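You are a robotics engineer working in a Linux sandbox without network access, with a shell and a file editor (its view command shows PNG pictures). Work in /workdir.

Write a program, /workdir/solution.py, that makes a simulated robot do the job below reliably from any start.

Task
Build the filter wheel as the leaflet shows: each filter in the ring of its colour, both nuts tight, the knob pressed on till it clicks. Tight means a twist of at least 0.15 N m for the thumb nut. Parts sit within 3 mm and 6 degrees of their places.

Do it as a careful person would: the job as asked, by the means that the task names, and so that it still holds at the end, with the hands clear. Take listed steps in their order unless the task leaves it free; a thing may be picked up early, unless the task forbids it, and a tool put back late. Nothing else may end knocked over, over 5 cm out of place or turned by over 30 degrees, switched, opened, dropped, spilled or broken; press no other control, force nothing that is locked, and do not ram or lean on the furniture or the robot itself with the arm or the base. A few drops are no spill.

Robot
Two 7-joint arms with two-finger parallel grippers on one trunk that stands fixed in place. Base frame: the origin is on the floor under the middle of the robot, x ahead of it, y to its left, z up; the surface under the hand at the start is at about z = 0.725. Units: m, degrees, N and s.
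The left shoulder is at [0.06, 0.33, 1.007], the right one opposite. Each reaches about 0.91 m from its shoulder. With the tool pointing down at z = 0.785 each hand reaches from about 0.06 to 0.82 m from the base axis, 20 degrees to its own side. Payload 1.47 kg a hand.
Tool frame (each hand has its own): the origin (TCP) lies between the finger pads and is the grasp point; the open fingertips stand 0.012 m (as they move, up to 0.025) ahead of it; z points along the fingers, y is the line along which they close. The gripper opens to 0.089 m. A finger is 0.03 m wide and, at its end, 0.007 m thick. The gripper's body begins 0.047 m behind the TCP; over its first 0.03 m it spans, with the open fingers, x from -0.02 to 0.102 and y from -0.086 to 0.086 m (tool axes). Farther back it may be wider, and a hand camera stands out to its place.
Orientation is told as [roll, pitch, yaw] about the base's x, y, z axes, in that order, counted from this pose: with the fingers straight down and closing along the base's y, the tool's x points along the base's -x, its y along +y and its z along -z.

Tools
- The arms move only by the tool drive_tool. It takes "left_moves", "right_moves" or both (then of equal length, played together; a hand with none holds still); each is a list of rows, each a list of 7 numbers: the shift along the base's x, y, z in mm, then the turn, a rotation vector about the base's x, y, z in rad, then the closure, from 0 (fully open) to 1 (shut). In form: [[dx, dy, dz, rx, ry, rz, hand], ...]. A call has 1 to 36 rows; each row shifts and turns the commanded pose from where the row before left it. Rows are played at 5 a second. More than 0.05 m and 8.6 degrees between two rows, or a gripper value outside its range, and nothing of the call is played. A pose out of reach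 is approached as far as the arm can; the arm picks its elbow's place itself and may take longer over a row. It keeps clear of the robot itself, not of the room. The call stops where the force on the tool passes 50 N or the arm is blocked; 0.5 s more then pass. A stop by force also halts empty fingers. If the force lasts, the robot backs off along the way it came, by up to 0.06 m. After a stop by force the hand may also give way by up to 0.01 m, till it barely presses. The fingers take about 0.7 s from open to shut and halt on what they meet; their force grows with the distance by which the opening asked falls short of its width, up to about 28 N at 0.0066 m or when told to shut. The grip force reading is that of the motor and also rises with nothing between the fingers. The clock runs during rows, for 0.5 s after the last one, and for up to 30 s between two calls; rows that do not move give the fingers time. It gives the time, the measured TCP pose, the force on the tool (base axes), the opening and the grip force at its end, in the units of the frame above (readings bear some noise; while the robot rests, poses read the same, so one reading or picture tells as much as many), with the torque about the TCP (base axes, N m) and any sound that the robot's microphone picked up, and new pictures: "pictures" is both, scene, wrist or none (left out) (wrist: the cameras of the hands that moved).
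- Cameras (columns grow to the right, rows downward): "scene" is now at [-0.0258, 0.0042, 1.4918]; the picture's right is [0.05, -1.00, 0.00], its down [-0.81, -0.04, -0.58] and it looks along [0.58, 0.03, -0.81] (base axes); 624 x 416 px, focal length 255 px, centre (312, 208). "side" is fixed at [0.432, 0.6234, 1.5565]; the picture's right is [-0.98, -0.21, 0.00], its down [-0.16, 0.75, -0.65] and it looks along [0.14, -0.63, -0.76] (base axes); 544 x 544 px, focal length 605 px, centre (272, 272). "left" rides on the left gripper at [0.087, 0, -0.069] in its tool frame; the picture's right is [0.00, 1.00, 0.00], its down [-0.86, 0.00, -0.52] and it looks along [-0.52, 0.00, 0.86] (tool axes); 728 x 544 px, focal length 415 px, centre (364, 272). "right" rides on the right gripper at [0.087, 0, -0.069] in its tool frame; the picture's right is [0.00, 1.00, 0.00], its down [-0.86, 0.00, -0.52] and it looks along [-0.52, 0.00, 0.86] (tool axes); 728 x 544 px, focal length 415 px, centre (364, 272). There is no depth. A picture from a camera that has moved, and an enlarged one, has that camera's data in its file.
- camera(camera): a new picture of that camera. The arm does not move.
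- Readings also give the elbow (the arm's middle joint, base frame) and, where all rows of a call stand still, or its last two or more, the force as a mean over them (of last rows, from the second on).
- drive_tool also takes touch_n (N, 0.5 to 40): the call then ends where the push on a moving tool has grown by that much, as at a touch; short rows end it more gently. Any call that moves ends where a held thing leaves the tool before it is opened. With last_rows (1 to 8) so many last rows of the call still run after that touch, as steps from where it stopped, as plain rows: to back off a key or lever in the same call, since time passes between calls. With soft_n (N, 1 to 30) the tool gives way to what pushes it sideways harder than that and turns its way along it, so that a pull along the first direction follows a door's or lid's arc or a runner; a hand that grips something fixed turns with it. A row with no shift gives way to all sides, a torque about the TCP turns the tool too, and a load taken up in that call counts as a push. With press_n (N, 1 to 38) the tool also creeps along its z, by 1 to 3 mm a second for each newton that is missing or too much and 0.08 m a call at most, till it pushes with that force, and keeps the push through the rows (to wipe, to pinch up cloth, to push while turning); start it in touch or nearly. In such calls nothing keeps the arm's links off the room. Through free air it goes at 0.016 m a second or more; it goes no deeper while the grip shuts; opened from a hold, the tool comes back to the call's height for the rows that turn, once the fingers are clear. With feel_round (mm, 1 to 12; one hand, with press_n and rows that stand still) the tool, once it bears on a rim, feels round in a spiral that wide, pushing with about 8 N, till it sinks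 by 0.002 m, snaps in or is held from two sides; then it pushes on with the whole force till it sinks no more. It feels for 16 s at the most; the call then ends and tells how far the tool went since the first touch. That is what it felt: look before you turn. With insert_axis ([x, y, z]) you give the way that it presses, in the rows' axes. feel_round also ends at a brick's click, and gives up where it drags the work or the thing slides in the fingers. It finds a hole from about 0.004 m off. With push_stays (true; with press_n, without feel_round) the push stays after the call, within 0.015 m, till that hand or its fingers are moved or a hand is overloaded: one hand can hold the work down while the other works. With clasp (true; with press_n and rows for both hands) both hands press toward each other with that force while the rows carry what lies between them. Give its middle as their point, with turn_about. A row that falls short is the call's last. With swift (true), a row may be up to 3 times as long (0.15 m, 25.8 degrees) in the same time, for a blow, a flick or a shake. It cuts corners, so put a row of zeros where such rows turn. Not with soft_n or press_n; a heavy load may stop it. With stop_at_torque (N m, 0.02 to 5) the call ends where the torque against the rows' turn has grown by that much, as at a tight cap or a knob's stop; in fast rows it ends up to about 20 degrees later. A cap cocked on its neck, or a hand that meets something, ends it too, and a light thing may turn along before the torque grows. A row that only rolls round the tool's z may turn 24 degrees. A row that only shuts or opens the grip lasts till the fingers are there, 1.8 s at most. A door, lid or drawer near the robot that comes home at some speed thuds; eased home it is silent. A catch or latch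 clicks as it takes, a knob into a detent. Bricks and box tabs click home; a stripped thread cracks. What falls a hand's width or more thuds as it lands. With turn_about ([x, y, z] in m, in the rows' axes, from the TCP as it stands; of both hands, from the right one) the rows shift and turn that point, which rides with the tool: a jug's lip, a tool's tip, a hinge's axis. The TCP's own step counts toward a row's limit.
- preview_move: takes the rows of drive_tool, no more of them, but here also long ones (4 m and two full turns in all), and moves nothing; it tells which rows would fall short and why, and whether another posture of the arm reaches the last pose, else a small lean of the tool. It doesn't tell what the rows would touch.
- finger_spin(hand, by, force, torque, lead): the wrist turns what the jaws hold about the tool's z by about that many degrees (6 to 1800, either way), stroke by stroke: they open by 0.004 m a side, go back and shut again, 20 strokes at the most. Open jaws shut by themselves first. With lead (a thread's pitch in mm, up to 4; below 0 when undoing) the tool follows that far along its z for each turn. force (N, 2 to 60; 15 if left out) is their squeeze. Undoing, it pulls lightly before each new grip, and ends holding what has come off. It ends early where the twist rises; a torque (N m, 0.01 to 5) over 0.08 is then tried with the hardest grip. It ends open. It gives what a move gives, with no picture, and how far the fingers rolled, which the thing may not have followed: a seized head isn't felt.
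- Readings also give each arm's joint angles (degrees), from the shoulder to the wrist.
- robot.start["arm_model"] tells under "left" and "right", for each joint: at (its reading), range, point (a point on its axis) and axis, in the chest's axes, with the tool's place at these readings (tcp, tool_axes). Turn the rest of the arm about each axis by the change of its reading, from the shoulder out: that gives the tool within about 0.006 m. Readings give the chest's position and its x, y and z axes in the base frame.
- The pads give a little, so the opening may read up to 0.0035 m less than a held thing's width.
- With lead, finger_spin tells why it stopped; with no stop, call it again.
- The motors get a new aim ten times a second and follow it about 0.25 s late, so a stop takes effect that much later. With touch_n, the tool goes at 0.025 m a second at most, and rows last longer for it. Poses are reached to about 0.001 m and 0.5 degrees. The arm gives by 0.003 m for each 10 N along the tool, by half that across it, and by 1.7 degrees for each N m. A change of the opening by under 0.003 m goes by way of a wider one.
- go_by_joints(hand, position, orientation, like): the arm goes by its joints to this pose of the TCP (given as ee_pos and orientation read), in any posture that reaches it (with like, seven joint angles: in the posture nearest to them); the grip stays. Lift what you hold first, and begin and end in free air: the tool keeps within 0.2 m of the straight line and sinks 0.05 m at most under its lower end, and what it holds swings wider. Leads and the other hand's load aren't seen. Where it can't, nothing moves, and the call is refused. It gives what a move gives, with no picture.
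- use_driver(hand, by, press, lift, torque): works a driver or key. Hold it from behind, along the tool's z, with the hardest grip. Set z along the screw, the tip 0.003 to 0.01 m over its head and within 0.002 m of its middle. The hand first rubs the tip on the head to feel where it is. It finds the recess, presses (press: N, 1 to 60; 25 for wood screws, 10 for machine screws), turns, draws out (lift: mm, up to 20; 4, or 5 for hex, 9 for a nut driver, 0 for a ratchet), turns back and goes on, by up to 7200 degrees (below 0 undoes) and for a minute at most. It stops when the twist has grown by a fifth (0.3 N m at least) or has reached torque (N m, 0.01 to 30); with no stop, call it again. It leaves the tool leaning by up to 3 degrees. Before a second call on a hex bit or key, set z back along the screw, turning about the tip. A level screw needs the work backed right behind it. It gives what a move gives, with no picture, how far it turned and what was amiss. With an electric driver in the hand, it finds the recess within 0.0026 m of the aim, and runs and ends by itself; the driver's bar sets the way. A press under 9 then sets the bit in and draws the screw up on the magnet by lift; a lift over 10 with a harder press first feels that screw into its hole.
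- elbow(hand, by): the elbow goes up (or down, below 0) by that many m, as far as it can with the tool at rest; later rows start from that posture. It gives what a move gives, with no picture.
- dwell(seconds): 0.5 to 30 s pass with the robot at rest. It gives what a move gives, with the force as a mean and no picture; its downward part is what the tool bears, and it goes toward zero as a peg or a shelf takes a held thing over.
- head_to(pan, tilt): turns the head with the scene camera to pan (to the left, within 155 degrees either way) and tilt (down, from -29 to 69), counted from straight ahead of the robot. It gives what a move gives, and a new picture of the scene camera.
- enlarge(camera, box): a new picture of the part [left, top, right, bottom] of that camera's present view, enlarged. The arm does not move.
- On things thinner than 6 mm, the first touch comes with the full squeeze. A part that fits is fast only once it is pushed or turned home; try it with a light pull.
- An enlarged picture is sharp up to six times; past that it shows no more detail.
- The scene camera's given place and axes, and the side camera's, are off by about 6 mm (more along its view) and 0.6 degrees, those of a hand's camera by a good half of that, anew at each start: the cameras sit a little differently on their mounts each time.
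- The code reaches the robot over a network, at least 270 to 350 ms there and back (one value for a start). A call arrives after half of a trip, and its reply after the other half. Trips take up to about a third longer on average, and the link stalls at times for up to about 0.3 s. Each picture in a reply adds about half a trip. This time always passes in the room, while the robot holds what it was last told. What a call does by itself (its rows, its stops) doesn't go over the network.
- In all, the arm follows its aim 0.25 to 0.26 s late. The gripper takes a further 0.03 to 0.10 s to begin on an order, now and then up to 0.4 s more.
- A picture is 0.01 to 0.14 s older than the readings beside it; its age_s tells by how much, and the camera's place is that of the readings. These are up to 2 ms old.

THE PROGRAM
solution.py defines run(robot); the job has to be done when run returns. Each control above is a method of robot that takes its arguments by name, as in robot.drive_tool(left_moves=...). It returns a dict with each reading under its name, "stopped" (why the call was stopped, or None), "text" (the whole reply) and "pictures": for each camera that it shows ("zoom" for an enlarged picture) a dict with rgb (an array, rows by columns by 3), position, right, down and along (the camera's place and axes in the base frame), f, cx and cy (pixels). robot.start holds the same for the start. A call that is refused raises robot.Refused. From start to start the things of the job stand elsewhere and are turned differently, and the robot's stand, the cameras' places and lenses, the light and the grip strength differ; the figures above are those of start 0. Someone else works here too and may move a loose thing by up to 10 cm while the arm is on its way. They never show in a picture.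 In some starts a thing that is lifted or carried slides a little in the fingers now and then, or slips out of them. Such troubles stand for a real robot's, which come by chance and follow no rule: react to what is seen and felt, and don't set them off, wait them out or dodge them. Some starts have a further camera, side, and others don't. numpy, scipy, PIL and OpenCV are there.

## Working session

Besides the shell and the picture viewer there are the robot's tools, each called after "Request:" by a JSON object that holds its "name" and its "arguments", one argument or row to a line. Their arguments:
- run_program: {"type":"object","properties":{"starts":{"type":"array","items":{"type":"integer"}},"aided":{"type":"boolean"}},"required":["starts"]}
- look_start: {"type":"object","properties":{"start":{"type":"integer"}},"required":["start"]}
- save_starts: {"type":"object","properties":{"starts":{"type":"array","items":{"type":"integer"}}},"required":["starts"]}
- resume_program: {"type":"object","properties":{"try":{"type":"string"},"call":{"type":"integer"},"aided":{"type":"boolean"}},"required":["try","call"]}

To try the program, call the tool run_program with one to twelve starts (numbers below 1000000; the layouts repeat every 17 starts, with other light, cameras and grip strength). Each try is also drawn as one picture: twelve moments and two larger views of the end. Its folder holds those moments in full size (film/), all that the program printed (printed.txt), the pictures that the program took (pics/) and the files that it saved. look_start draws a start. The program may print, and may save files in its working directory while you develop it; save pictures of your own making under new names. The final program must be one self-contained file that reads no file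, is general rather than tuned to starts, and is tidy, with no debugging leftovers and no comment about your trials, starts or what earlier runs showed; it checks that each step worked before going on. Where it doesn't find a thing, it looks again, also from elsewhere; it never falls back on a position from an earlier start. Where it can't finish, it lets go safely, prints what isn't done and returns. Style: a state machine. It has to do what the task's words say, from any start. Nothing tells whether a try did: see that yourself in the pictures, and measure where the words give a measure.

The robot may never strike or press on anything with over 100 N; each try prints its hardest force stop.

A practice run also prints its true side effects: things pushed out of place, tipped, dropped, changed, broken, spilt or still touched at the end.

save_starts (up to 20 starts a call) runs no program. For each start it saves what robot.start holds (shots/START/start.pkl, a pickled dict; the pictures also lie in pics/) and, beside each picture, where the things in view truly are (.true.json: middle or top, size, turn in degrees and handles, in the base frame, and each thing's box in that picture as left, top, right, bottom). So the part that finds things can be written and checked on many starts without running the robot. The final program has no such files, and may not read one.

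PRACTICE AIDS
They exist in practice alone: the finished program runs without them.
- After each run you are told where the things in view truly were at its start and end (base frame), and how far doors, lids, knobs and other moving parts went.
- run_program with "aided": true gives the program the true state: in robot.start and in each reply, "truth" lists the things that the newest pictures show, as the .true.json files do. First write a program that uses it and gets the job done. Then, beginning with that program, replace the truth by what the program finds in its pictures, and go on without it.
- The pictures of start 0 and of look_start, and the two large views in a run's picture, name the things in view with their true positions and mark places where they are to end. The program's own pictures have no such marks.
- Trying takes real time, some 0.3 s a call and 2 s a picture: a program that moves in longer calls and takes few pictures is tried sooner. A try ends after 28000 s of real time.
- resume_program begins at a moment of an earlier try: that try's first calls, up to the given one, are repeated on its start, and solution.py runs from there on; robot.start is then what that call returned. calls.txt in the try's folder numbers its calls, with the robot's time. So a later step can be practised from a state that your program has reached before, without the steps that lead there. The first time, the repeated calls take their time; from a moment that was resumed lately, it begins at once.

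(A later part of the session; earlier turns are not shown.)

```bash
cd /workdir; python3 -c "
import pickle,json,glob
for i in range(17):
    s=pickle.load(open(f'shots/{i}/start.pkl','rb'))
    print('==',i,s['left_ee_pos'],s['left_orientation'],s['right_ee_pos'],s['right_orientation'],s['chest position'],s['head pan, tilt'],list(s['pictures']), [ (p['f'],p['rgb'].shape) for p in s['pictures'].values()])
    T={}
    for f in glob.glob(f'shots/{i}/pics/*.true.json'):
        for t in json.load(open(f))['things']:
            T[(t['name'],tuple(t['centre']))]=t
    for k in sorted(T): print('   ',k[0],k[1],T[k]['size'],T[k]['yaw'],T[k]['tilt'], {a:b for a,b in T[k].items() if a not in ('name','centre','size','yaw','tilt','box','foot_top_z')})
" | head -330; python3 -c "import cv2,scipy,numpy,PIL;print(cv2.__version__,scipy.__version__,numpy.__version__,PIL.__version__)"; python3 -c "import matplotlib"; python3 -c "import sklearn"; python3 -c "import torch"
```

```text
== 0 [0.4572, 0.0728, 0.9968] [0.0, 0.0, 0.0] [0.3914, -0.2468, 1.063] [0.0, 0.0, 0.0] [-0.0, -0.0001, 1.0069] [3.1, 54.3] ['scene', 'right', 'left', 'side'] [(255.1, (416, 624, 3)), (414.8, (544, 728, 3)), (414.8, (544, 728, 3)), (605.1, (544, 544, 3))]
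    blue filter (0.407, -0.24, 0.734) [0.024, 0.024, 0.018] -103.0 0 {}
    bridge bar (0.644, 0.256, 0.73) [0.184, 0.032, 0.01] -93.0 0 {}
    clamp washer (0.505, -0.425, 0.729) [0.032, 0.03, 0.009] -90.0 0 {}
    filter disc (0.403, 0.187, 0.738) [0.122, 0.122, 0.026] -68.0 0 {}
    green filter (0.428, -0.129, 0.734) [0.024, 0.024, 0.018] 56.0 0 {}
    orange filter (0.717, 0.138, 0.734) [0.024, 0.024, 0.018] -175.0 0 {}
    purple filter (0.686, 0.095, 0.734) [0.024, 0.024, 0.018] 12.0 0 {}
    red filter (0.576, -0.123, 0.734) [0.024, 0.024, 0.018] 174.0 0 {}
    rotor thumb nut (0.58, -0.42, 0.733) [0.032, 0.03, 0.016] 90.0 0 {}
    spacer bush (0.641, -0.104, 0.731) [0.025, 0.024, 0.012] -22.0 0 {}
    teal filter (0.509, -0.131, 0.734) [0.024, 0.024, 0.018] -119.0 0 {}
    thumb nut (0.407, -0.04, 0.733) [0.026, 0.025, 0.016] 84.0 0 {}
    thumb nut (0.47, 0.032, 0.733) [0.026, 0.025, 0.016] 134.0 0 {}
    wheel knob (0.72, -0.008, 0.735) [0.032, 0.032, 0.02] -97.0 0 {}
    white filter (0.653, -0.255, 0.734) [0.024, 0.024, 0.018] 13.0 0 {}
    yellow filter (0.583, -0.187, 0.734) [0.024, 0.024, 0.018] -14.0 0 {}
== 1 [0.4509, 0.1044, 1.0153] [0.0, 0.0, 0.0] [0.3837, -0.2583, 1.0966] [0.0, 0.0, 0.1] [0.0001, -0.0002, 1.007] [-5.4, 52.5] ['scene', 'right', 'left', 'side'] [(281.1, (416, 624, 3)), (414.8, (544, 728, 3)), (414.8, (544, 728, 3)), (628.6, (544, 544, 3))]
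    blue filter (0.546, -0.275, 0.734) [0.024, 0.024, 0.018] 45.0 0 {}
    bridge bar (0.72, 0.186, 0.73) [0.184, 0.032, 0.01] -81.0 0 {}
    clamp washer (0.505, -0.475, 0.729) [0.032, 0.03, 0.009] -90.0 0 {}
    filter disc (0.501, 0.214, 0.738) [0.122, 0.122, 0.026] -84.0 0 {}
    green filter (0.449, -0.068, 0.734) [0.024, 0.024, 0.018] 156.0 0 {}
    orange filter (0.631, -0.268, 0.734) [0.024, 0.024, 0.018] 69.0 0 {}
    purple filter (0.675, -0.219, 0.734) [0.024, 0.024, 0.018] 56.0 0 {}
    red filter (0.474, -0.383, 0.734) [0.024, 0.024, 0.018] 96.0 0 {}
    spacer bush (0.655, 0.08, 0.731) [0.025, 0.024, 0.012] -97.0 0 {}
    teal filter (0.635, -0.316, 0.734) [0.024, 0.024, 0.018] 34.0 0 {}
    thumb nut (0.51, 0.11, 0.733) [0.026, 0.025, 0.016] -146.0 0 {}
    thumb nut (0.703, 0.038, 0.733) [0.026, 0.025, 0.016] 85.0 0 {}
    wheel knob (0.701, -0.105, 0.735) [0.032, 0.032, 0.02] 166.0 0 {}
    white filter (0.68, -0.163, 0.734) [0.024, 0.024, 0.018] 92.0 0 {}
    yellow filter (0.714, -0.041, 0.734) [0.024, 0.024, 0.018] -176.0 0 {}
== 2 [0.4627, -0.0005, 1.0476] [0.0, 0.0, 0.1] [0.3514, -0.3009, 1.104] [-0.1, -0.1, 0.0] [-0.0001, 0.0, 1.0071] [-2.3, 55.4] ['scene', 'right', 'left', 'side'] [(309.7, (416, 624, 3)), (414.8, (544, 728, 3)), (414.8, (544, 728, 3)), (532.7, (544, 544, 3))]
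    blue filter (0.611, -0.283, 0.734) [0.024, 0.024, 0.018] 43.0 0 {}
    bridge bar (0.665, 0.177, 0.73) [0.184, 0.032, 0.01] -97.0 0 {}
    clamp washer (0.505, -0.475, 0.729) [0.032, 0.03, 0.009] -90.0 0 {}
    filter disc (0.524, 0.204, 0.738) [0.122, 0.122, 0.026] 18.0 0 {}
    green filter (0.368, -0.27, 0.734) [0.024, 0.024, 0.018] 16.0 0 {}
    orange filter (0.519, -0.343, 0.734) [0.024, 0.024, 0.018] 73.0 0 {}
    purple filter (0.689, -0.168, 0.734) [0.024, 0.024, 0.018] -88.0 0 {}
    red filter (0.493, -0.218, 0.734) [0.024, 0.024, 0.018] 163.0 0 {}
    spacer bush (0.454, -0.013, 0.731) [0.025, 0.024, 0.012] 2.0 0 {}
    teal filter (0.698, -0.329, 0.734) [0.024, 0.024, 0.018] -4.0 0 {}
    thumb nut (0.336, -0.047, 0.733) [0.026, 0.025, 0.016] 94.0 0 {}
    thumb nut (0.415, -0.096, 0.733) [0.026, 0.025, 0.016] -28.0 0 {}
    wheel knob (0.703, -0.053, 0.735) [0.032, 0.032, 0.02] -172.0 0 {}
    white filter (0.579, -0.356, 0.734) [0.024, 0.024, 0.018] -23.0 0 {}
    yellow filter (0.433, -0.24, 0.734) [0.024, 0.024, 0.018] 95.0 0 {}
== 3 [0.4298, 0.1714, 1.0174] [0.0, 0.0, 0.0] [0.4342, -0.1601, 1.0196] [0.0, 0.0, 0.0] [-0.0001, 0.0001, 1.0071] [8.9, 53.8] ['scene', 'right', 'left', 'side'] [(320.9, (416, 624, 3)), (414.8, (544, 728, 3)), (414.8, (544, 728, 3)), (554.6, (544, 544, 3))]
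    blue filter (0.467, -0.076, 0.734) [0.024, 0.024, 0.018] 20.0 0 {}
    bridge bar (0.696, 0.389, 0.73) [0.184, 0.032, 0.01] -78.0 0 {}
    clamp washer (0.505, -0.325, 0.729) [0.032, 0.03, 0.009] -90.0 0 {}
    filter disc (0.496, 0.386, 0.738) [0.122, 0.122, 0.026] 83.0 0 {}
    green filter (0.379, -0.14, 0.734) [0.024, 0.024, 0.018] 110.0 0 {}
    orange filter (0.71, 0.19, 0.734) [0.024, 0.024, 0.018] 54.0 0 {}
    purple filter (0.701, -0.131, 0.734) [0.024, 0.024, 0.018] -75.0 0 {}
    red filter (0.464, -0.123, 0.734) [0.024, 0.024, 0.018] 117.0 0 {}
    rotor thumb nut (0.58, -0.32, 0.733) [0.032, 0.03, 0.016] 90.0 0 {}
    spacer bush (0.717, 0.12, 0.731) [0.025, 0.024, 0.012] -116.0 0 {}
    teal filter (0.56, -0.083, 0.734) [0.024, 0.024, 0.018] 134.0 0 {}
    thumb nut (0.385, 0.198, 0.733) [0.026, 0.025, 0.016] -20.0 0 {}
    thumb nut (0.418, -0.069, 0.733) [0.026, 0.025, 0.016] 134.0 0 {}
    wheel knob (0.635, -0.192, 0.735) [0.032, 0.032, 0.02] -52.0 0 {}
    white filter (0.632, -0.076, 0.734) [0.024, 0.024, 0.018] 168.0 0 {}
    yellow filter (0.417, 0.131, 0.734) [0.024, 0.024, 0.018] -166.0 0 {}
== 4 [0.4421, 0.2224, 1.0929] [0.0, 0.0, 0.0] [0.4399, -0.1446, 1.064] [0.0, -0.1, 0.0] [0.0, -0.0001, 1.0069] [13.3, 55.0] ['scene', 'right', 'left', 'side'] [(285.8, (416, 624, 3)), (414.8, (544, 728, 3)), (414.8, (544, 728, 3)), (529.4, (544, 544, 3))]
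    blue filter (0.645, -0.08, 0.734) [0.024, 0.024, 0.018] 139.0 0 {}
    bridge bar (0.719, 0.396, 0.73) [0.184, 0.032, 0.01] -112.0 0 {}
    clamp washer (0.505, -0.275, 0.729) [0.032, 0.03, 0.009] -90.0 0 {}
    filter disc (0.583, 0.434, 0.738) [0.122, 0.122, 0.026] -4.0 0 {}
    green filter (0.533, -0.027, 0.734) [0.024, 0.024, 0.018] -7.0 0 {}
    orange filter (0.666, -0.019, 0.734) [0.024, 0.024, 0.018] 134.0 0 {}
    purple filter (0.546, 0.023, 0.734) [0.024, 0.024, 0.018] -167.0 0 {}
    red filter (0.561, -0.158, 0.734) [0.024, 0.024, 0.018] 21.0 0 {}
    rotor thumb nut (0.58, -0.27, 0.733) [0.032, 0.03, 0.016] 90.0 0 {}
    spacer bush (0.736, 0.089, 0.731) [0.025, 0.024, 0.012] 149.0 0 {}
    teal filter (0.398, 0.153, 0.734) [0.024, 0.024, 0.018] 126.0 0 {}
    thumb nut (0.414, 0.346, 0.733) [0.026, 0.025, 0.016] 129.0 0 {}
    thumb nut (0.705, 0.037, 0.733) [0.026, 0.025, 0.016] 65.0 0 {}
    wheel knob (0.681, -0.223, 0.735) [0.032, 0.032, 0.02] -69.0 0 {}
    white filter (0.372, -0.05, 0.734) [0.024, 0.024, 0.018] 38.0 0 {}
    yellow filter (0.697, 0.167, 0.734) [0.024, 0.024, 0.018] 82.0 0 {}
== 5 [0.4927, 0.0915, 1.0304] [0.0, -0.1, 0.1] [0.3909, -0.2482, 1.1041] [0.0, -0.1, 0.0] [-0.0001, 0.0, 1.007] [-1.4, 52.5] ['scene', 'right', 'left', 'side'] [(270.1, (416, 624, 3)), (414.8, (544, 728, 3)), (414.8, (544, 728, 3)), (496.0, (544, 544, 3))]
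    blue filter (0.383, -0.334, 0.734) [0.024, 0.024, 0.018] -6.0 0 {}
    bridge bar (0.735, 0.17, 0.73) [0.184, 0.032, 0.01] -90.0 0 {}
    filter disc (0.601, 0.211, 0.738) [0.122, 0.122, 0.026] -70.0 0 {}
    green filter (0.719, -0.166, 0.734) [0.024, 0.024, 0.018] 1.0 0 {}
    orange filter (0.795, 0.166, 0.734) [0.024, 0.024, 0.018] 162.0 0 {}
    purple filter (0.725, -0.399, 0.734) [0.024, 0.024, 0.018] 107.0 0 {}
    red filter (0.64, -0.296, 0.734) [0.024, 0.024, 0.018] 61.0 0 {}
    spacer bush (0.577, 0.095, 0.731) [0.025, 0.024, 0.012] 132.0 0 {}
    teal filter (0.63, -0.353, 0.734) [0.024, 0.024, 0.018] -90.0 0 {}
    thumb nut (0.456, 0.19, 0.733) [0.026, 0.025, 0.016] -117.0 0 {}
    thumb nut (0.5, 0.031, 0.733) [0.026, 0.025, 0.016] -161.0 0 {}
    wheel knob (0.523, -0.141, 0.735) [0.032, 0.032, 0.02] 48.0 0 {}
    white filter (0.808, -0.295, 0.734) [0.024, 0.024, 0.018] 69.0 0 {}
    yellow filter (0.547, -0.31, 0.734) [0.024, 0.024, 0.018] -52.0 0 {}
== 6 [0.3646, 0.1429, 1.1007] [0.0, 0.0, 0.0] [0.444, -0.1303, 0.9959] [0.0, 0.0, 0.0] [0.0001, 0.0002, 1.0067] [10.2, 51.8] ['scene', 'right', 'left', 'side'] [(289.4, (416, 624, 3)), (414.8, (544, 728, 3)), (414.8, (544, 728, 3)), (607.4, (544, 544, 3))]
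    blue filter (0.47, 0.018, 0.734) [0.024, 0.024, 0.018] -58.0 0 {}
    bridge bar (0.769, 0.236, 0.73) [0.184, 0.032, 0.01] -103.0 0 {}
    clamp washer (0.555, -0.425, 0.729) [0.032, 0.03, 0.009] -90.0 0 {}
    filter disc (0.605, 0.274, 0.738) [0.122, 0.122, 0.026] -62.0 0 {}
    green filter (0.584, -0.219, 0.734) [0.024, 0.024, 0.018] 156.0 0 {}
    orange filter (0.779, -0.11, 0.734) [0.024, 0.024, 0.018] -114.0 0 {}
    purple filter (0.461, -0.033, 0.734) [0.024, 0.024, 0.018] 65.0 0 {}
    red filter (0.708, -0.122, 0.734) [0.024, 0.024, 0.018] -2.0 0 {}
    rotor thumb nut (0.63, -0.42, 0.733) [0.032, 0.03, 0.016] 90.0 0 {}
    spacer bush (0.535, -0.057, 0.731) [0.025, 0.024, 0.012] -62.0 0 {}
    teal filter (0.712, -0.172, 0.734) [0.024, 0.024, 0.018] -145.0 0 {}
    thumb nut (0.502, 0.13, 0.733) [0.026, 0.025, 0.016] -176.0 0 {}
    thumb nut (0.766, 0.03, 0.733) [0.026, 0.025, 0.016] -124.0 0 {}
    wheel knob (0.759, -0.027, 0.735) [0.032, 0.032, 0.02] 9.0 0 {}
    white filter (0.48, -0.112, 0.734) [0.024, 0.024, 0.018] 97.0 0 {}
    yellow filter (0.567, 0.15, 0.734) [0.024, 0.024, 0.018] 60.0 0 {}
== 7 [0.3545, 0.1664, 1.0955] [0.0, 0.0, 0.0] [0.402, -0.2288, 1.038] [0.0, 0.0, 0.0] [-0.0, 0.0001, 1.007] [9.1, 53.7] ['scene', 'right', 'left', 'side'] [(234.8, (416, 624, 3)), (414.8, (544, 728, 3)), (414.8, (544, 728, 3)), (631.3, (544, 544, 3))]
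    blue filter (0.641, -0.071, 0.734) [0.024, 0.024, 0.018] -38.0 0 {}
    bridge bar (0.723, 0.301, 0.73) [0.184, 0.032, 0.01] -86.0 0 {}
    clamp washer (0.505, -0.375, 0.729) [0.032, 0.03, 0.009] -90.0 0 {}
    filter disc (0.373, 0.216, 0.738) [0.122, 0.122, 0.026] -88.0 0 {}
    green filter (0.439, 0.039, 0.734) [0.024, 0.024, 0.018] 147.0 0 {}
    orange filter (0.472, -0.087, 0.734) [0.024, 0.024, 0.018] 88.0 0 {}
    purple filter (0.593, -0.067, 0.734) [0.024, 0.024, 0.018] -82.0 0 {}
    red filter (0.698, 0.142, 0.734) [0.024, 0.024, 0.018] 109.0 0 {}
    rotor thumb nut (0.58, -0.37, 0.733) [0.032, 0.03, 0.016] 90.0 0 {}
    spacer bush (0.534, 0.218, 0.731) [0.025, 0.024, 0.012] 89.0 0 {}
    teal filter (0.73, 0.048, 0.734) [0.024, 0.024, 0.018] -175.0 0 {}
    thumb nut (0.595, 0.231, 0.733) [0.026, 0.025, 0.016] 60.0 0 {}
    thumb nut (0.712, -0.001, 0.733) [0.026, 0.025, 0.016] -99.0 0 {}
    wheel knob (0.434, 0.097, 0.735) [0.032, 0.032, 0.02] 48.0 0 {}
    white filter (0.521, -0.197, 0.734) [0.024, 0.024, 0.018] 97.0 0 {}
    yellow filter (0.721, -0.093, 0.734) [0.024, 0.024, 0.018] 1.0 0 {}
== 8 [0.374, 0.1159, 1.0817] [0.0, 0.0, 0.0] [0.4324, -0.1653, 1.0729] [0.0, -0.1, 0.0] [-0.0001, 0.0, 1.0069] [12.6, 53.6] ['scene', 'right', 'left', 'side'] [(276.5, (416, 624, 3)), (414.8, (544, 728, 3)), (414.8, (544, 728, 3)), (601.8, (544, 544, 3))]
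    blue filter (0.554, -0.055, 0.734) [0.024, 0.024, 0.018] 167.0 0 {}
    bridge bar (0.728, 0.403, 0.73) [0.184, 0.032, 0.01] -80.0 0 {}
    clamp washer (0.505, -0.275, 0.729) [0.032, 0.03, 0.009] -90.0 0 {}
    filter disc (0.473, 0.433, 0.738) [0.122, 0.122, 0.026] 117.0 0 {}
    green filter (0.48, 0.135, 0.734) [0.024, 0.024, 0.018] -174.0 0 {}
    orange filter (0.447, 0.086, 0.734) [0.024, 0.024, 0.018] -82.0 0 {}
    purple filter (0.459, -0.06, 0.734) [0.024, 0.024, 0.018] 131.0 0 {}
    red filter (0.663, 0.025, 0.734) [0.024, 0.024, 0.018] -132.0 0 {}
    rotor thumb nut (0.58, -0.27, 0.733) [0.032, 0.03, 0.016] 90.0 0 {}
    spacer bush (0.543, -0.009, 0.731) [0.025, 0.024, 0.012] 160.0 0 {}
    teal filter (0.712, 0.116, 0.734) [0.024, 0.024, 0.018] -102.0 0 {}
    thumb nut (0.612, 0.424, 0.733) [0.026, 0.025, 0.016] 96.0 0 {}
    thumb nut (0.614, 0.009, 0.733) [0.026, 0.025, 0.016] -102.0 0 {}
    wheel knob (0.443, 0.26, 0.735) [0.032, 0.032, 0.02] 176.0 0 {}
    white filter (0.393, -0.147, 0.734) [0.024, 0.024, 0.018] -103.0 0 {}
    yellow filter (0.668, -0.03, 0.734) [0.024, 0.024, 0.018] -38.0 0 {}
== 9 [0.3974, 0.2375, 1.0443] [0.0, -0.1, 0.1] [0.4562, -0.078, 1.0228] [0.0, 0.0, 0.0] [-0.0, 0.0, 1.007] [9.7, 53.1] ['scene', 'right', 'left', 'side'] [(253.7, (416, 624, 3)), (414.8, (544, 728, 3)), (414.8, (544, 728, 3)), (747.3, (544, 544, 3))]
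    blue filter (0.605, 0.009, 0.734) [0.024, 0.024, 0.018] 162.0 0 {}
    bridge bar (0.705, 0.269, 0.73) [0.184, 0.032, 0.01] 94.0 0 {}
    clamp washer (0.505, -0.275, 0.729) [0.032, 0.03, 0.009] -90.0 0 {}
    filter disc (0.469, 0.409, 0.738) [0.122, 0.122, 0.026] 65.0 0 {}
    green filter (0.52, -0.183, 0.734) [0.024, 0.024, 0.018] -91.0 0 {}
    orange filter (0.462, 0.239, 0.734) [0.024, 0.024, 0.018] 99.0 0 {}
    purple filter (0.418, -0.032, 0.734) [0.024, 0.024, 0.018] -3.0 0 {}
    red filter (0.452, 0.015, 0.734) [0.024, 0.024, 0.018] -143.0 0 {}
    rotor thumb nut (0.58, -0.27, 0.733) [0.032, 0.03, 0.016] 90.0 0 {}
    spacer bush (0.589, 0.307, 0.731) [0.025, 0.024, 0.012] -27.0 0 {}
    teal filter (0.522, -0.082, 0.734) [0.024, 0.024, 0.018] 95.0 0 {}
    thumb nut (0.417, 0.184, 0.733) [0.026, 0.025, 0.016] 88.0 0 {}
    thumb nut (0.643, 0.357, 0.733) [0.026, 0.025, 0.016] -49.0 0 {}
    wheel knob (0.389, 0.121, 0.735) [0.032, 0.032, 0.02] 13.0 0 {}
    white filter (0.744, -0.056, 0.734) [0.024, 0.024, 0.018] -6.0 0 {}
    yellow filter (0.6, -0.1, 0.734) [0.024, 0.024, 0.018] -38.0 0 {}
== 10 [0.4279, 0.1765, 1.0292] [0.0, 0.0, 0.0] [0.4215, -0.1908, 1.083] [0.0, 0.0, 0.0] [-0.0002, -0.0, 1.0069] [0.4, 52.7] ['scene', 'right', 'left', 'side'] [(299.8, (416, 624, 3)), (414.8, (544, 728, 3)), (414.8, (544, 728, 3)), (517.4, (544, 544, 3))]
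    blue filter (0.607, -0.289, 0.734) [0.024, 0.024, 0.018] -2.0 0 {}
    bridge bar (0.416, 0.156, 0.73) [0.184, 0.032, 0.01] -131.0 0 {}
    clamp washer (0.555, -0.425, 0.729) [0.032, 0.03, 0.009] -90.0 0 {}
    filter disc (0.633, 0.271, 0.738) [0.122, 0.122, 0.026] 28.0 0 {}
    green filter (0.616, -0.357, 0.734) [0.024, 0.024, 0.018] -32.0 0 {}
    orange filter (0.5, -0.243, 0.734) [0.024, 0.024, 0.018] 158.0 0 {}
    purple filter (0.761, -0.119, 0.734) [0.024, 0.024, 0.018] 134.0 0 {}
    red filter (0.768, -0.292, 0.734) [0.024, 0.024, 0.018] 18.0 0 {}
    spacer bush (0.482, -0.118, 0.731) [0.025, 0.024, 0.012] 109.0 0 {}
    teal filter (0.572, -0.111, 0.734) [0.024, 0.024, 0.018] 120.0 0 {}
    thumb nut (0.696, -0.109, 0.733) [0.026, 0.025, 0.016] -145.0 0 {}
    thumb nut (0.764, 0.196, 0.733) [0.026, 0.025, 0.016] 0.0 0 {}
    wheel knob (0.561, 0.148, 0.735) [0.032, 0.032, 0.02] -78.0 0 {}
    white filter (0.401, -0.141, 0.734) [0.024, 0.024, 0.018] 121.0 0 {}
    yellow filter (0.688, 0.144, 0.734) [0.024, 0.024, 0.018] -55.0 0 {}
== 11 [0.3679, 0.1346, 1.0794] [0.0, 0.0, 0.0] [0.4053, -0.2235, 1.0662] [0.0, 0.0, 0.0] [0.0002, 0.0, 1.0071] [2.8, 54.3] ['scene', 'right', 'left', 'side'] [(276.6, (416, 624, 3)), (414.8, (544, 728, 3)), (414.8, (544, 728, 3)), (620.1, (544, 544, 3))]
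    blue filter (0.429, -0.11, 0.734) [0.024, 0.024, 0.018] -25.0 0 {}
    bridge bar (0.712, 0.29, 0.73) [0.184, 0.032, 0.01] -98.0 0 {}
    clamp washer (0.505, -0.375, 0.729) [0.032, 0.03, 0.009] -90.0 0 {}
    filter disc (0.46, 0.334, 0.738) [0.122, 0.122, 0.026] 120.0 0 {}
    green filter (0.613, -0.13, 0.734) [0.024, 0.024, 0.018] 101.0 0 {}
    orange filter (0.389, -0.042, 0.734) [0.024, 0.024, 0.018] 50.0 0 {}
    purple filter (0.422, -0.243, 0.734) [0.024, 0.024, 0.018] -156.0 0 {}
    red filter (0.644, -0.309, 0.734) [0.024, 0.024, 0.018] 170.0 0 {}
    rotor thumb nut (0.58, -0.37, 0.733) [0.032, 0.03, 0.016] 90.0 0 {}
    spacer bush (0.486, -0.025, 0.731) [0.025, 0.024, 0.012] -153.0 0 {}
    teal filter (0.514, -0.26, 0.734) [0.024, 0.024, 0.018] 162.0 0 {}
    thumb nut (0.468, 0.157, 0.733) [0.026, 0.025, 0.016] 82.0 0 {}
    thumb nut (0.697, 0.118, 0.733) [0.026, 0.025, 0.016] 126.0 0 {}
    wheel knob (0.696, 0.008, 0.735) [0.032, 0.032, 0.02] 69.0 0 {}
    white filter (0.513, -0.11, 0.734) [0.024, 0.024, 0.018] 81.0 0 {}
    yellow filter (0.595, -0.076, 0.734) [0.024, 0.024, 0.018] -35.0 0 {}
== 12 [0.4345, 0.1594, 1.0645] [0.0, 0.0, 0.0] [0.4342, -0.2571, 1.0576] [0.0, 0.0, 0.0] [0.0, 0.0001, 1.0068] [-1.0, 55.2] ['scene', 'right', 'left', 'side'] [(311.4, (416, 624, 3)), (414.8, (544, 728, 3)), (414.8, (544, 728, 3)), (504.8, (544, 544, 3))]
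    blue filter (0.694, 0.025, 0.734) [0.024, 0.024, 0.018] 94.0 0 {}
    bridge bar (0.608, 0.224, 0.73) [0.184, 0.032, 0.01] -90.0 0 {}
    clamp washer (0.505, -0.475, 0.729) [0.032, 0.03, 0.009] -90.0 0 {}
    filter disc (0.407, 0.165, 0.738) [0.122, 0.122, 0.026] -32.0 0 {}
    green filter (0.454, -0.014, 0.734) [0.024, 0.024, 0.018] 166.0 0 {}
    orange filter (0.688, -0.246, 0.734) [0.024, 0.024, 0.018] 10.0 0 {}
    purple filter (0.552, -0.314, 0.734) [0.024, 0.024, 0.018] -48.0 0 {}
    red filter (0.309, -0.082, 0.734) [0.024, 0.024, 0.018] 116.0 0 {}
    rotor thumb nut (0.58, -0.47, 0.733) [0.032, 0.03, 0.016] 90.0 0 {}
    spacer bush (0.523, -0.166, 0.731) [0.025, 0.024, 0.012] -48.0 0 {}
    teal filter (0.476, -0.252, 0.734) [0.024, 0.024, 0.018] -77.0 0 {}
    thumb nut (0.553, -0.223, 0.733) [0.026, 0.025, 0.016] -118.0 0 {}
    thumb nut (0.721, 0.191, 0.733) [0.026, 0.025, 0.016] 145.0 0 {}
    wheel knob (0.696, -0.153, 0.735) [0.032, 0.032, 0.02] 86.0 0 {}
    white filter (0.619, -0.239, 0.734) [0.024, 0.024, 0.018] 74.0 0 {}
    yellow filter (0.417, -0.095, 0.734) [0.024, 0.024, 0.018] 167.0 0 {}
== 13 [0.4164, 0.2023, 1.0234] [0.0, 0.0, 0.0] [0.4358, -0.1566, 1.0529] [0.0, -0.1, 0.0] [-0.0001, 0.0, 1.0068] [5.3, 50.4] ['scene', 'right', 'left', 'side'] [(308.1, (416, 624, 3)), (414.8, (544, 728, 3)), (414.8, (544, 728, 3)), (747.3, (544, 544, 3))]
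    blue filter (0.569, -0.259, 0.734) [0.024, 0.024, 0.018] 38.0 0 {}
    bridge bar (0.758, 0.322, 0.73) [0.184, 0.032, 0.01] 86.0 0 {}
    clamp washer (0.555, -0.375, 0.729) [0.032, 0.03, 0.009] -90.0 0 {}
    filter disc (0.504, 0.348, 0.738) [0.122, 0.122, 0.026] 173.0 0 {}
    green filter (0.515, 0.115, 0.734) [0.024, 0.024, 0.018] -133.0 0 {}
    orange filter (0.755, -0.199, 0.734) [0.024, 0.024, 0.018] 101.0 0 {}
    purple filter (0.736, 0.068, 0.734) [0.024, 0.024, 0.018] -135.0 0 {}
    red filter (0.794, 0.064, 0.734) [0.024, 0.024, 0.018] -171.0 0 {}
    rotor thumb nut (0.63, -0.37, 0.733) [0.032, 0.03, 0.016] 90.0 0 {}
    spacer bush (0.825, 0.365, 0.731) [0.025, 0.024, 0.012] -81.0 0 {}
    teal filter (0.77, -0.095, 0.734) [0.024, 0.024, 0.018] 88.0 0 {}
    thumb nut (0.572, -0.085, 0.733) [0.026, 0.025, 0.016] 34.0 0 {}
    thumb nut (0.652, 0.235, 0.733) [0.026, 0.025, 0.016] 179.0 0 {}
    wheel knob (0.507, 0.02, 0.735) [0.032, 0.032, 0.02] -76.0 0 {}
    white filter (0.424, -0.016, 0.734) [0.024, 0.024, 0.018] -4.0 0 {}
    yellow filter (0.638, -0.154, 0.734) [0.024, 0.024, 0.018] -55.0 0 {}
== 14 [0.3581, 0.1586, 1.0933] [0.0, 0.0, 0.0] [0.374, -0.1161, 1.0907] [0.0, 0.0, 0.0] [-0.0, -0.0, 1.0069] [11.0, 53.3] ['scene', 'right', 'left', 'side'] [(268.9, (416, 624, 3)), (414.8, (544, 728, 3)), (414.8, (544, 728, 3)), (612.0, (544, 544, 3))]
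    blue filter (0.679, -0.227, 0.734) [0.024, 0.024, 0.018] -45.0 0 {}
    bridge bar (0.77, 0.314, 0.73) [0.184, 0.032, 0.01] 96.0 0 {}
    filter disc (0.605, 0.319, 0.738) [0.122, 0.122, 0.026] -108.0 0 {}
    green filter (0.525, 0.101, 0.734) [0.024, 0.024, 0.018] 84.0 0 {}
    orange filter (0.783, 0.116, 0.734) [0.024, 0.024, 0.018] 122.0 0 {}
    purple filter (0.75, -0.091, 0.734) [0.024, 0.024, 0.018] 71.0 0 {}
    red filter (0.667, -0.071, 0.734) [0.024, 0.024, 0.018] 52.0 0 {}
    spacer bush (0.635, 0.208, 0.731) [0.025, 0.024, 0.012] -151.0 0 {}
    teal filter (0.533, 0.051, 0.734) [0.024, 0.024, 0.018] -141.0 0 {}
    thumb nut (0.463, 0.132, 0.733) [0.026, 0.025, 0.016] -174.0 0 {}
    thumb nut (0.483, 0.259, 0.733) [0.026, 0.025, 0.016] 16.0 0 {}
    wheel knob (0.666, -0.126, 0.735) [0.032, 0.032, 0.02] -68.0 0 {}
    white filter (0.455, -0.198, 0.734) [0.024, 0.024, 0.018] 47.0 0 {}
    yellow filter (0.786, 0.028, 0.734) [0.024, 0.024, 0.018] 41.0 0 {}
== 15 [0.4625, 0.2097, 0.9983] [0.0, 0.0, 0.0] [0.4122, -0.2102, 1.055] [0.0, 0.0, 0.0] [-0.0, -0.0001, 1.0071] [6.9, 52.5] ['scene', 'right', 'left', 'side'] [(304.9, (416, 624, 3)), (414.8, (544, 728, 3)), (414.8, (544, 728, 3)), (747.3, (544, 544, 3))]
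    blue filter (0.505, -0.1, 0.734) [0.024, 0.024, 0.018] -8.0 0 {}
    bridge bar (0.683, 0.254, 0.73) [0.184, 0.032, 0.01] -89.0 0 {}
    clamp washer (0.505, -0.425, 0.729) [0.032, 0.03, 0.009] -90.0 0 {}
    filter disc (0.481, 0.256, 0.738) [0.122, 0.122, 0.026] 2.0 0 {}
    green filter (0.628, -0.26, 0.734) [0.024, 0.024, 0.018] 39.0 0 {}
    orange filter (0.418, 0.113, 0.734) [0.024, 0.024, 0.018] 88.0 0 {}
    purple filter (0.495, -0.233, 0.734) [0.024, 0.024, 0.018] -43.0 0 {}
    red filter (0.471, -0.027, 0.734) [0.024, 0.024, 0.018] 149.0 0 {}
    rotor thumb nut (0.58, -0.42, 0.733) [0.032, 0.03, 0.016] 90.0 0 {}
    spacer bush (0.512, 0.157, 0.731) [0.025, 0.024, 0.012] 26.0 0 {}
    teal filter (0.499, -0.283, 0.734) [0.024, 0.024, 0.018] -114.0 0 {}
    thumb nut (0.698, -0.025, 0.733) [0.026, 0.025, 0.016] -22.0 0 {}
    thumb nut (0.737, 0.152, 0.733) [0.026, 0.025, 0.016] -87.0 0 {}
    wheel knob (0.599, -0.172, 0.735) [0.032, 0.032, 0.02] 23.0 0 {}
    white filter (0.697, -0.193, 0.734) [0.024, 0.024, 0.018] 40.0 0 {}
    yellow filter (0.714, -0.09, 0.734) [0.024, 0.024, 0.018] -26.0 0 {}
== 16 [0.4356, 0.1561, 1.0709] [0.0, 0.0, 0.0] [0.3711, -0.1245, 1.0984] [0.0, 0.0, 0.0] [-0.0001, -0.0002, 1.0069] [5.1, 53.1] ['scene', 'right', 'left', 'side'] [(237.2, (416, 624, 3)), (414.8, (544, 728, 3)), (414.8, (544, 728, 3)), (710.0, (544, 544, 3))]
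    blue filter (0.411, -0.105, 0.734) [0.024, 0.024, 0.018] 145.0 0 {}
    bridge bar (0.756, 0.315, 0.73) [0.184, 0.032, 0.01] -92.0 0 {}
    filter disc (0.554, 0.351, 0.738) [0.122, 0.122, 0.026] 124.0 0 {}
    green filter (0.508, -0.044, 0.734) [0.024, 0.024, 0.018] -33.0 0 {}
    orange filter (0.613, -0.061, 0.734) [0.024, 0.024, 0.018] 5.0 0 {}
    purple filter (0.724, -0.018, 0.734) [0.024, 0.024, 0.018] -18.0 0 {}
    red filter (0.5, 0.071, 0.734) [0.024, 0.024, 0.018] 123.0 0 {}
    spacer bush (0.434, 0.104, 0.731) [0.025, 0.024, 0.012] 171.0 0 {}
    teal filter (0.603, -0.194, 0.734) [0.024, 0.024, 0.018] 107.0 0 {}
    thumb nut (0.626, -0.137, 0.733) [0.026, 0.025, 0.016] 114.0 0 {}
    thumb nut (0.68, -0.082, 0.733) [0.026, 0.025, 0.016] 57.0 0 {}
    wheel knob (0.41, 0.051, 0.735) [0.032, 0.032, 0.02] 11.0 0 {}
    white filter (0.53, -0.167, 0.734) [0.024, 0.024, 0.018] 128.0 0 {}
    yellow filter (0.511, 0.139, 0.734) [0.024, 0.024, 0.018] 45.0 0 {}
4.12.0 1.16.1 2.3.5 12.3.0Traceback (most recent call last):
  File "<string>", line 1, in <module>
    import matplotlib
ModuleNotFoundError: No module named 'matplotlib'
Traceback (most recent call last):
  File "<string>", line 1, in <module>
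    import sklearn
ModuleNotFoundError: No module named 'sklearn'
Traceback (most recent call last):
  File "<string>", line 1, in <module>
    import torch
ModuleNotFoundError: No module named 'torch'
```

```bash
cd /workdir; mkdir -p w; python3 -c "
from PIL import Image
import numpy as np
for name,rng in (('a',range(0,9)),('b',range(9,17))):
    M=Image.new('RGB',(624*3,416*3))
    for k,i in enumerate(rng):
        M.paste(Image.open(f'shots/{i}/pics/000_scene.png'),((k%3)*624,(k//3)*416))
    M.save(f'w/scenes_{name}.png')
"
```

```text
(no output)
```

View /workdir/w/scenes_a.png

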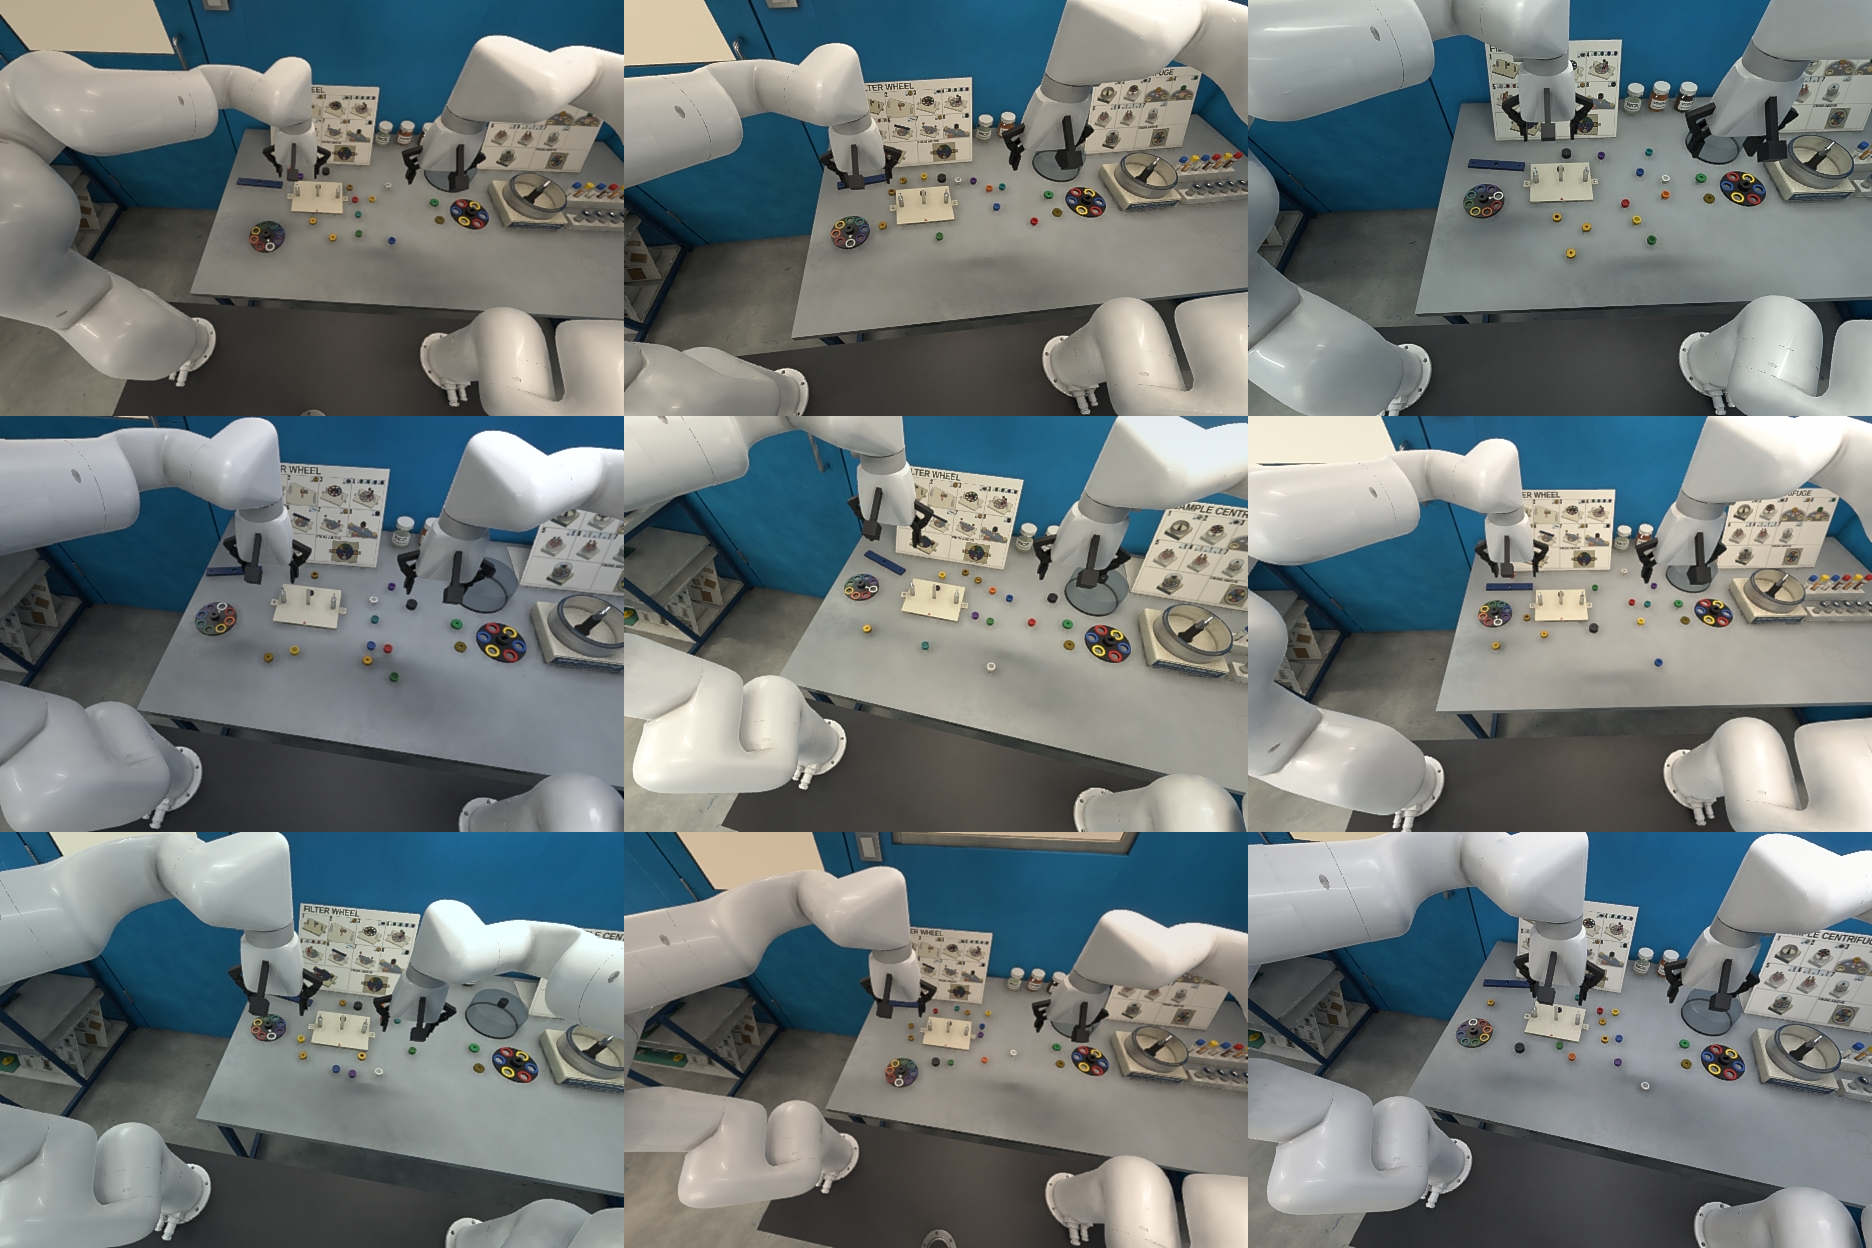

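```bash
cd /workdir; cat > solution.py <<'EOF'
import numpy as np
def run(robot):
    r=robot.go_by_joints(hand="left",position=[0.35,0.40,1.05],orientation=[0,0,0])
    print(r["text"])
    r=robot.head_to(pan=4,tilt=35)
    r=robot.enlarge(camera="scene",box=[250,130,400,280])
    r=robot.go_by_joints(hand="left",position=[0.62,0.02,0.93],orientation=[0,-45,0])
    print(r["text"])
    r=robot.camera(camera="left")
    print(r["text"])
    r=robot.go_by_joints(hand="left",position=[0.52,0.02,1.0],orientation=[0,-70,0])
    print(r["text"])
    r=robot.camera(camera="left")
    print(r["text"])
EOF
```

```text
(no output)
```

Request:
{"name": "run_program", "arguments": {
  "starts": [0],
  "aided": true
}}

```text
start 0: the program ran to its end; ended at 10 s after 7 calls; force stops 0; side effects: none; picture: runs/002_start0/film.png
truly, at the start (base frame, m): spacer bush middle [0.641, -0.104, 0.731], turned -22.0 degrees; filter disc middle [0.403, 0.187, 0.738], turned -68.0 degrees; purple filter middle [0.686, 0.095, 0.734], turned 12.0 degrees; blue filter middle [0.407, -0.24, 0.734], turned -103.0 degrees; teal filter middle [0.509, -0.131, 0.734], turned -119.0 degrees; green filter middle [0.428, -0.129, 0.734], turned 56.0 degrees; yellow filter middle [0.583, -0.187, 0.734], turned -14.0 degrees; orange filter middle [0.717, 0.138, 0.734], turned -175.0 degrees; red filter middle [0.576, -0.123, 0.734], turned 174.0 degrees; white filter middle [0.653, -0.255, 0.734], turned 13.0 degrees; bridge bar middle [0.644, 0.256, 0.73], turned -93.0 degrees; thumb nut middle [0.407, -0.04, 0.733], turned 84.0 degrees; thumb nut middle [0.47, 0.032, 0.733], turned 134.0 degrees; wheel knob middle [0.72, -0.008, 0.735], turned -97.0 degrees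; clamp washer middle [0.505, -0.425, 0.729], turned -90.0 degrees; rotor thumb nut middle [0.58, -0.42, 0.733], turned 90.0 degrees
truly, at the end (base frame, m): spacer bush middle [0.641, -0.104, 0.731], turned -22.0 degrees; filter disc middle [0.403, 0.187, 0.738], turned -68.0 degrees; purple filter middle [0.686, 0.095, 0.734], turned 12.0 degrees; blue filter middle [0.407, -0.24, 0.734], turned -103.0 degrees; teal filter middle [0.509, -0.131, 0.734], turned -119.0 degrees; green filter middle [0.428, -0.129, 0.734], turned 56.0 degrees; yellow filter middle [0.583, -0.187, 0.734], turned -14.0 degrees; orange filter middle [0.717, 0.138, 0.734], turned -175.0 degrees; red filter middle [0.576, -0.123, 0.734], turned 174.0 degrees; white filter middle [0.653, -0.255, 0.734], turned 13.0 degrees; bridge bar middle [0.644, 0.256, 0.73], turned -93.0 degrees; thumb nut middle [0.407, -0.04, 0.733], turned 84.0 degrees; thumb nut middle [0.47, 0.032, 0.733], turned 134.0 degrees; wheel knob middle [0.72, -0.008, 0.735], turned -97.0 degrees; filter wheel leaflet middle [0.87, 0.017, 0.858], turned -91.0 degrees; clamp washer middle [0.505, -0.425, 0.729], turned -90.0 degrees
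time: 2.1
left_ee_pos: [0.3499, 0.4004, 1.05]
left_orientation: [0.0, 0.0, -0.1]
left_force: [-0.4, -0.1, 0.5]
left_wrist_torque: [0.01, -0.02, -0.03]
left_gripper_width: 0.0888
left_finger_force: 0.1
left_joint angles: [42.5, -49.1, -37.1, 133.1, -27.1, 89.6, -163.7]
left_elbow: [-0.0619, 0.4834, 1.23]
right_ee_pos: [0.3914, -0.2465, 1.063]
right_orientation: [0.0, 0.0, 0.1]
right_force: [0.7, -0.6, -0.4]
right_wrist_torque: [0.0, -0.01, -0.01]
right_gripper_width: 0.0888
right_finger_force: 0.1
right_joint angles: [74.5, -41.0, -42.5, 125.1, -26.3, 87.8, -139.1]
right_elbow: [0.0503, -0.4948, 1.2566]
chest position: [-0.0, -0.0001, 1.0069]
chest axes: [[1.0, 0.0001, 0.0], [-0.0001, 1.0, 0.0], [0.0, 0.0, 1.0]]
head pan, tilt: [3.1, 54.3]
time: 6.9
left_ee_pos: [0.6194, 0.02, 0.9299]
left_orientation: [-0.1, -45.1, 0.3]
left_force: [1.3, 0.2, 0.5]
left_wrist_torque: [0.01, -0.01, 0.01]
left_gripper_width: 0.0888
left_finger_force: 0.1
left_joint angles: [41.5, 18.2, -11.3, 113.1, -64.9, 20.6, -91.2]
left_elbow: [0.1697, 0.2462, 1.272]
right_ee_pos: [0.3914, -0.247, 1.063]
right_orientation: [0.0, 0.0, 0.0]
right_force: [-0.5, -0.1, 0.1]
right_wrist_torque: [-0.04, 0.04, 0.01]
right_gripper_width: 0.0888
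right_finger_force: 0.1
right_joint angles: [74.5, -41.0, -42.5, 125.1, -26.4, 87.8, -139.1]
right_elbow: [0.0505, -0.4998, 1.254]
chest position: [-0.0, -0.0002, 1.0069]
chest axes: [[1.0, -0.0001, 0.0], [0.0001, 1.0, 0.0], [0.0, 0.0, 1.0]]
head pan, tilt: [4.1, 35.0]
taken
time: 9.3
left_ee_pos: [0.5201, 0.0201, 1.0002]
left_orientation: [0.2, -70.1, -0.1]
left_force: [-0.1, 0.6, 0.8]
left_wrist_torque: [0.03, 0.01, -0.04]
left_gripper_width: 0.0888
left_finger_force: 0.1
left_joint angles: [37.4, -1.5, 8.4, 133.4, -105.0, 44.3, -49.9]
left_elbow: [0.091, 0.2955, 1.2994]
right_ee_pos: [0.3914, -0.2466, 1.063]
right_orientation: [0.0, 0.0, 0.0]
right_force: [0.7, -0.2, 0.2]
right_wrist_torque: [-0.02, -0.03, -0.05]
right_gripper_width: 0.0888
right_finger_force: 0.0
right_joint angles: [74.5, -41.0, -42.5, 125.1, -26.3, 87.8, -139.1]
right_elbow: [0.0523, -0.4945, 1.2584]
chest position: [-0.0001, -0.0, 1.0069]
chest axes: [[1.0, 0.0001, 0.0], [-0.0001, 1.0, -0.0001], [0.0, 0.0001, 1.0]]
head pan, tilt: [4.1, 35.0]
taken
```

```bash
cd /workdir; ls -R runs/002_start0; cat runs/002_start0/calls.txt
```

```text
runs/002_start0:
calls.txt
film
film.png
pics
printed.txt
solution.py

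runs/002_start0/film:
00_0s.png
01_0s.png
02_4s.png
03_4s.png
04_4s.png
05_4s.png
06_10s.png
07_10s.png
08_10s.png
09_10s.png
10_10s.png
11_10s.png

runs/002_start0/pics:
000_left.json
000_left.png
000_right.json
000_right.png
000_scene.json
000_scene.png
000_side.json
000_side.png
002_scene.json
002_scene.png
003_zoom.json
003_zoom.png
005_left.json
005_left.png
008_left.json
008_left.png
1 2.1 s go_by_joints
2 3.6 s head_to
3 4.1 s enlarge
4 6.9 s go_by_joints
5 7.3 s camera
6 9.3 s go_by_joints
7 9.7 s camera
```

View /workdir/runs/002_start0/pics/003_zoom.png

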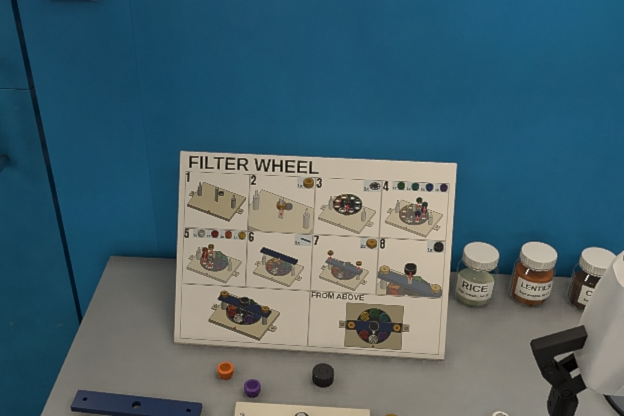

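View /workdir/runs/002_start0/pics/005_left.png

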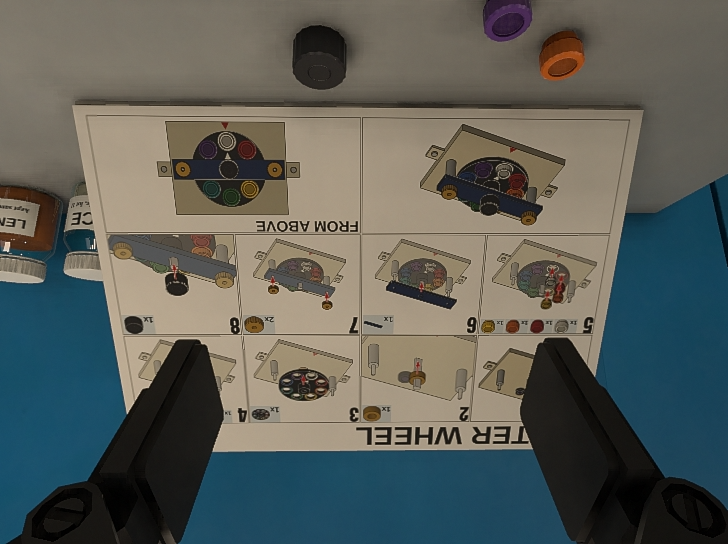

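```bash
cd /workdir; cat > solution.py <<'EOF'
import numpy as np
from PIL import Image
def run(robot):
    r=robot.go_by_joints(hand="left",position=[0.62,0.02,0.96],orientation=[0,-60,0])
    r=robot.camera(camera="left")
    p=r["pictures"]["left"]
    Image.fromarray(p["rgb"]).rotate(180).save("full.png")
    r=robot.go_by_joints(hand="left",position=[0.62,0.02,1.0],orientation=[0,-50,0])
    r=robot.camera(camera="left")
    p=r["pictures"]["left"]
    Image.fromarray(p["rgb"]).rotate(180).save("full2.png")
    k=0
    for y in (60,150,240):
        for x in (110,235,360,485):
            r=robot.enlarge(camera="left",box=[x,y,x+145,y+108])
            Image.fromarray(r["pictures"]["zoom"]["rgb"]).rotate(180).save(f"z{k:02d}.png"); k+=1
    print({a:b for a,b in r["pictures"]["zoom"].items() if a!="rgb"}, r["pictures"]["zoom"]["rgb"].shape)
EOF
```

```text
(no output)
```

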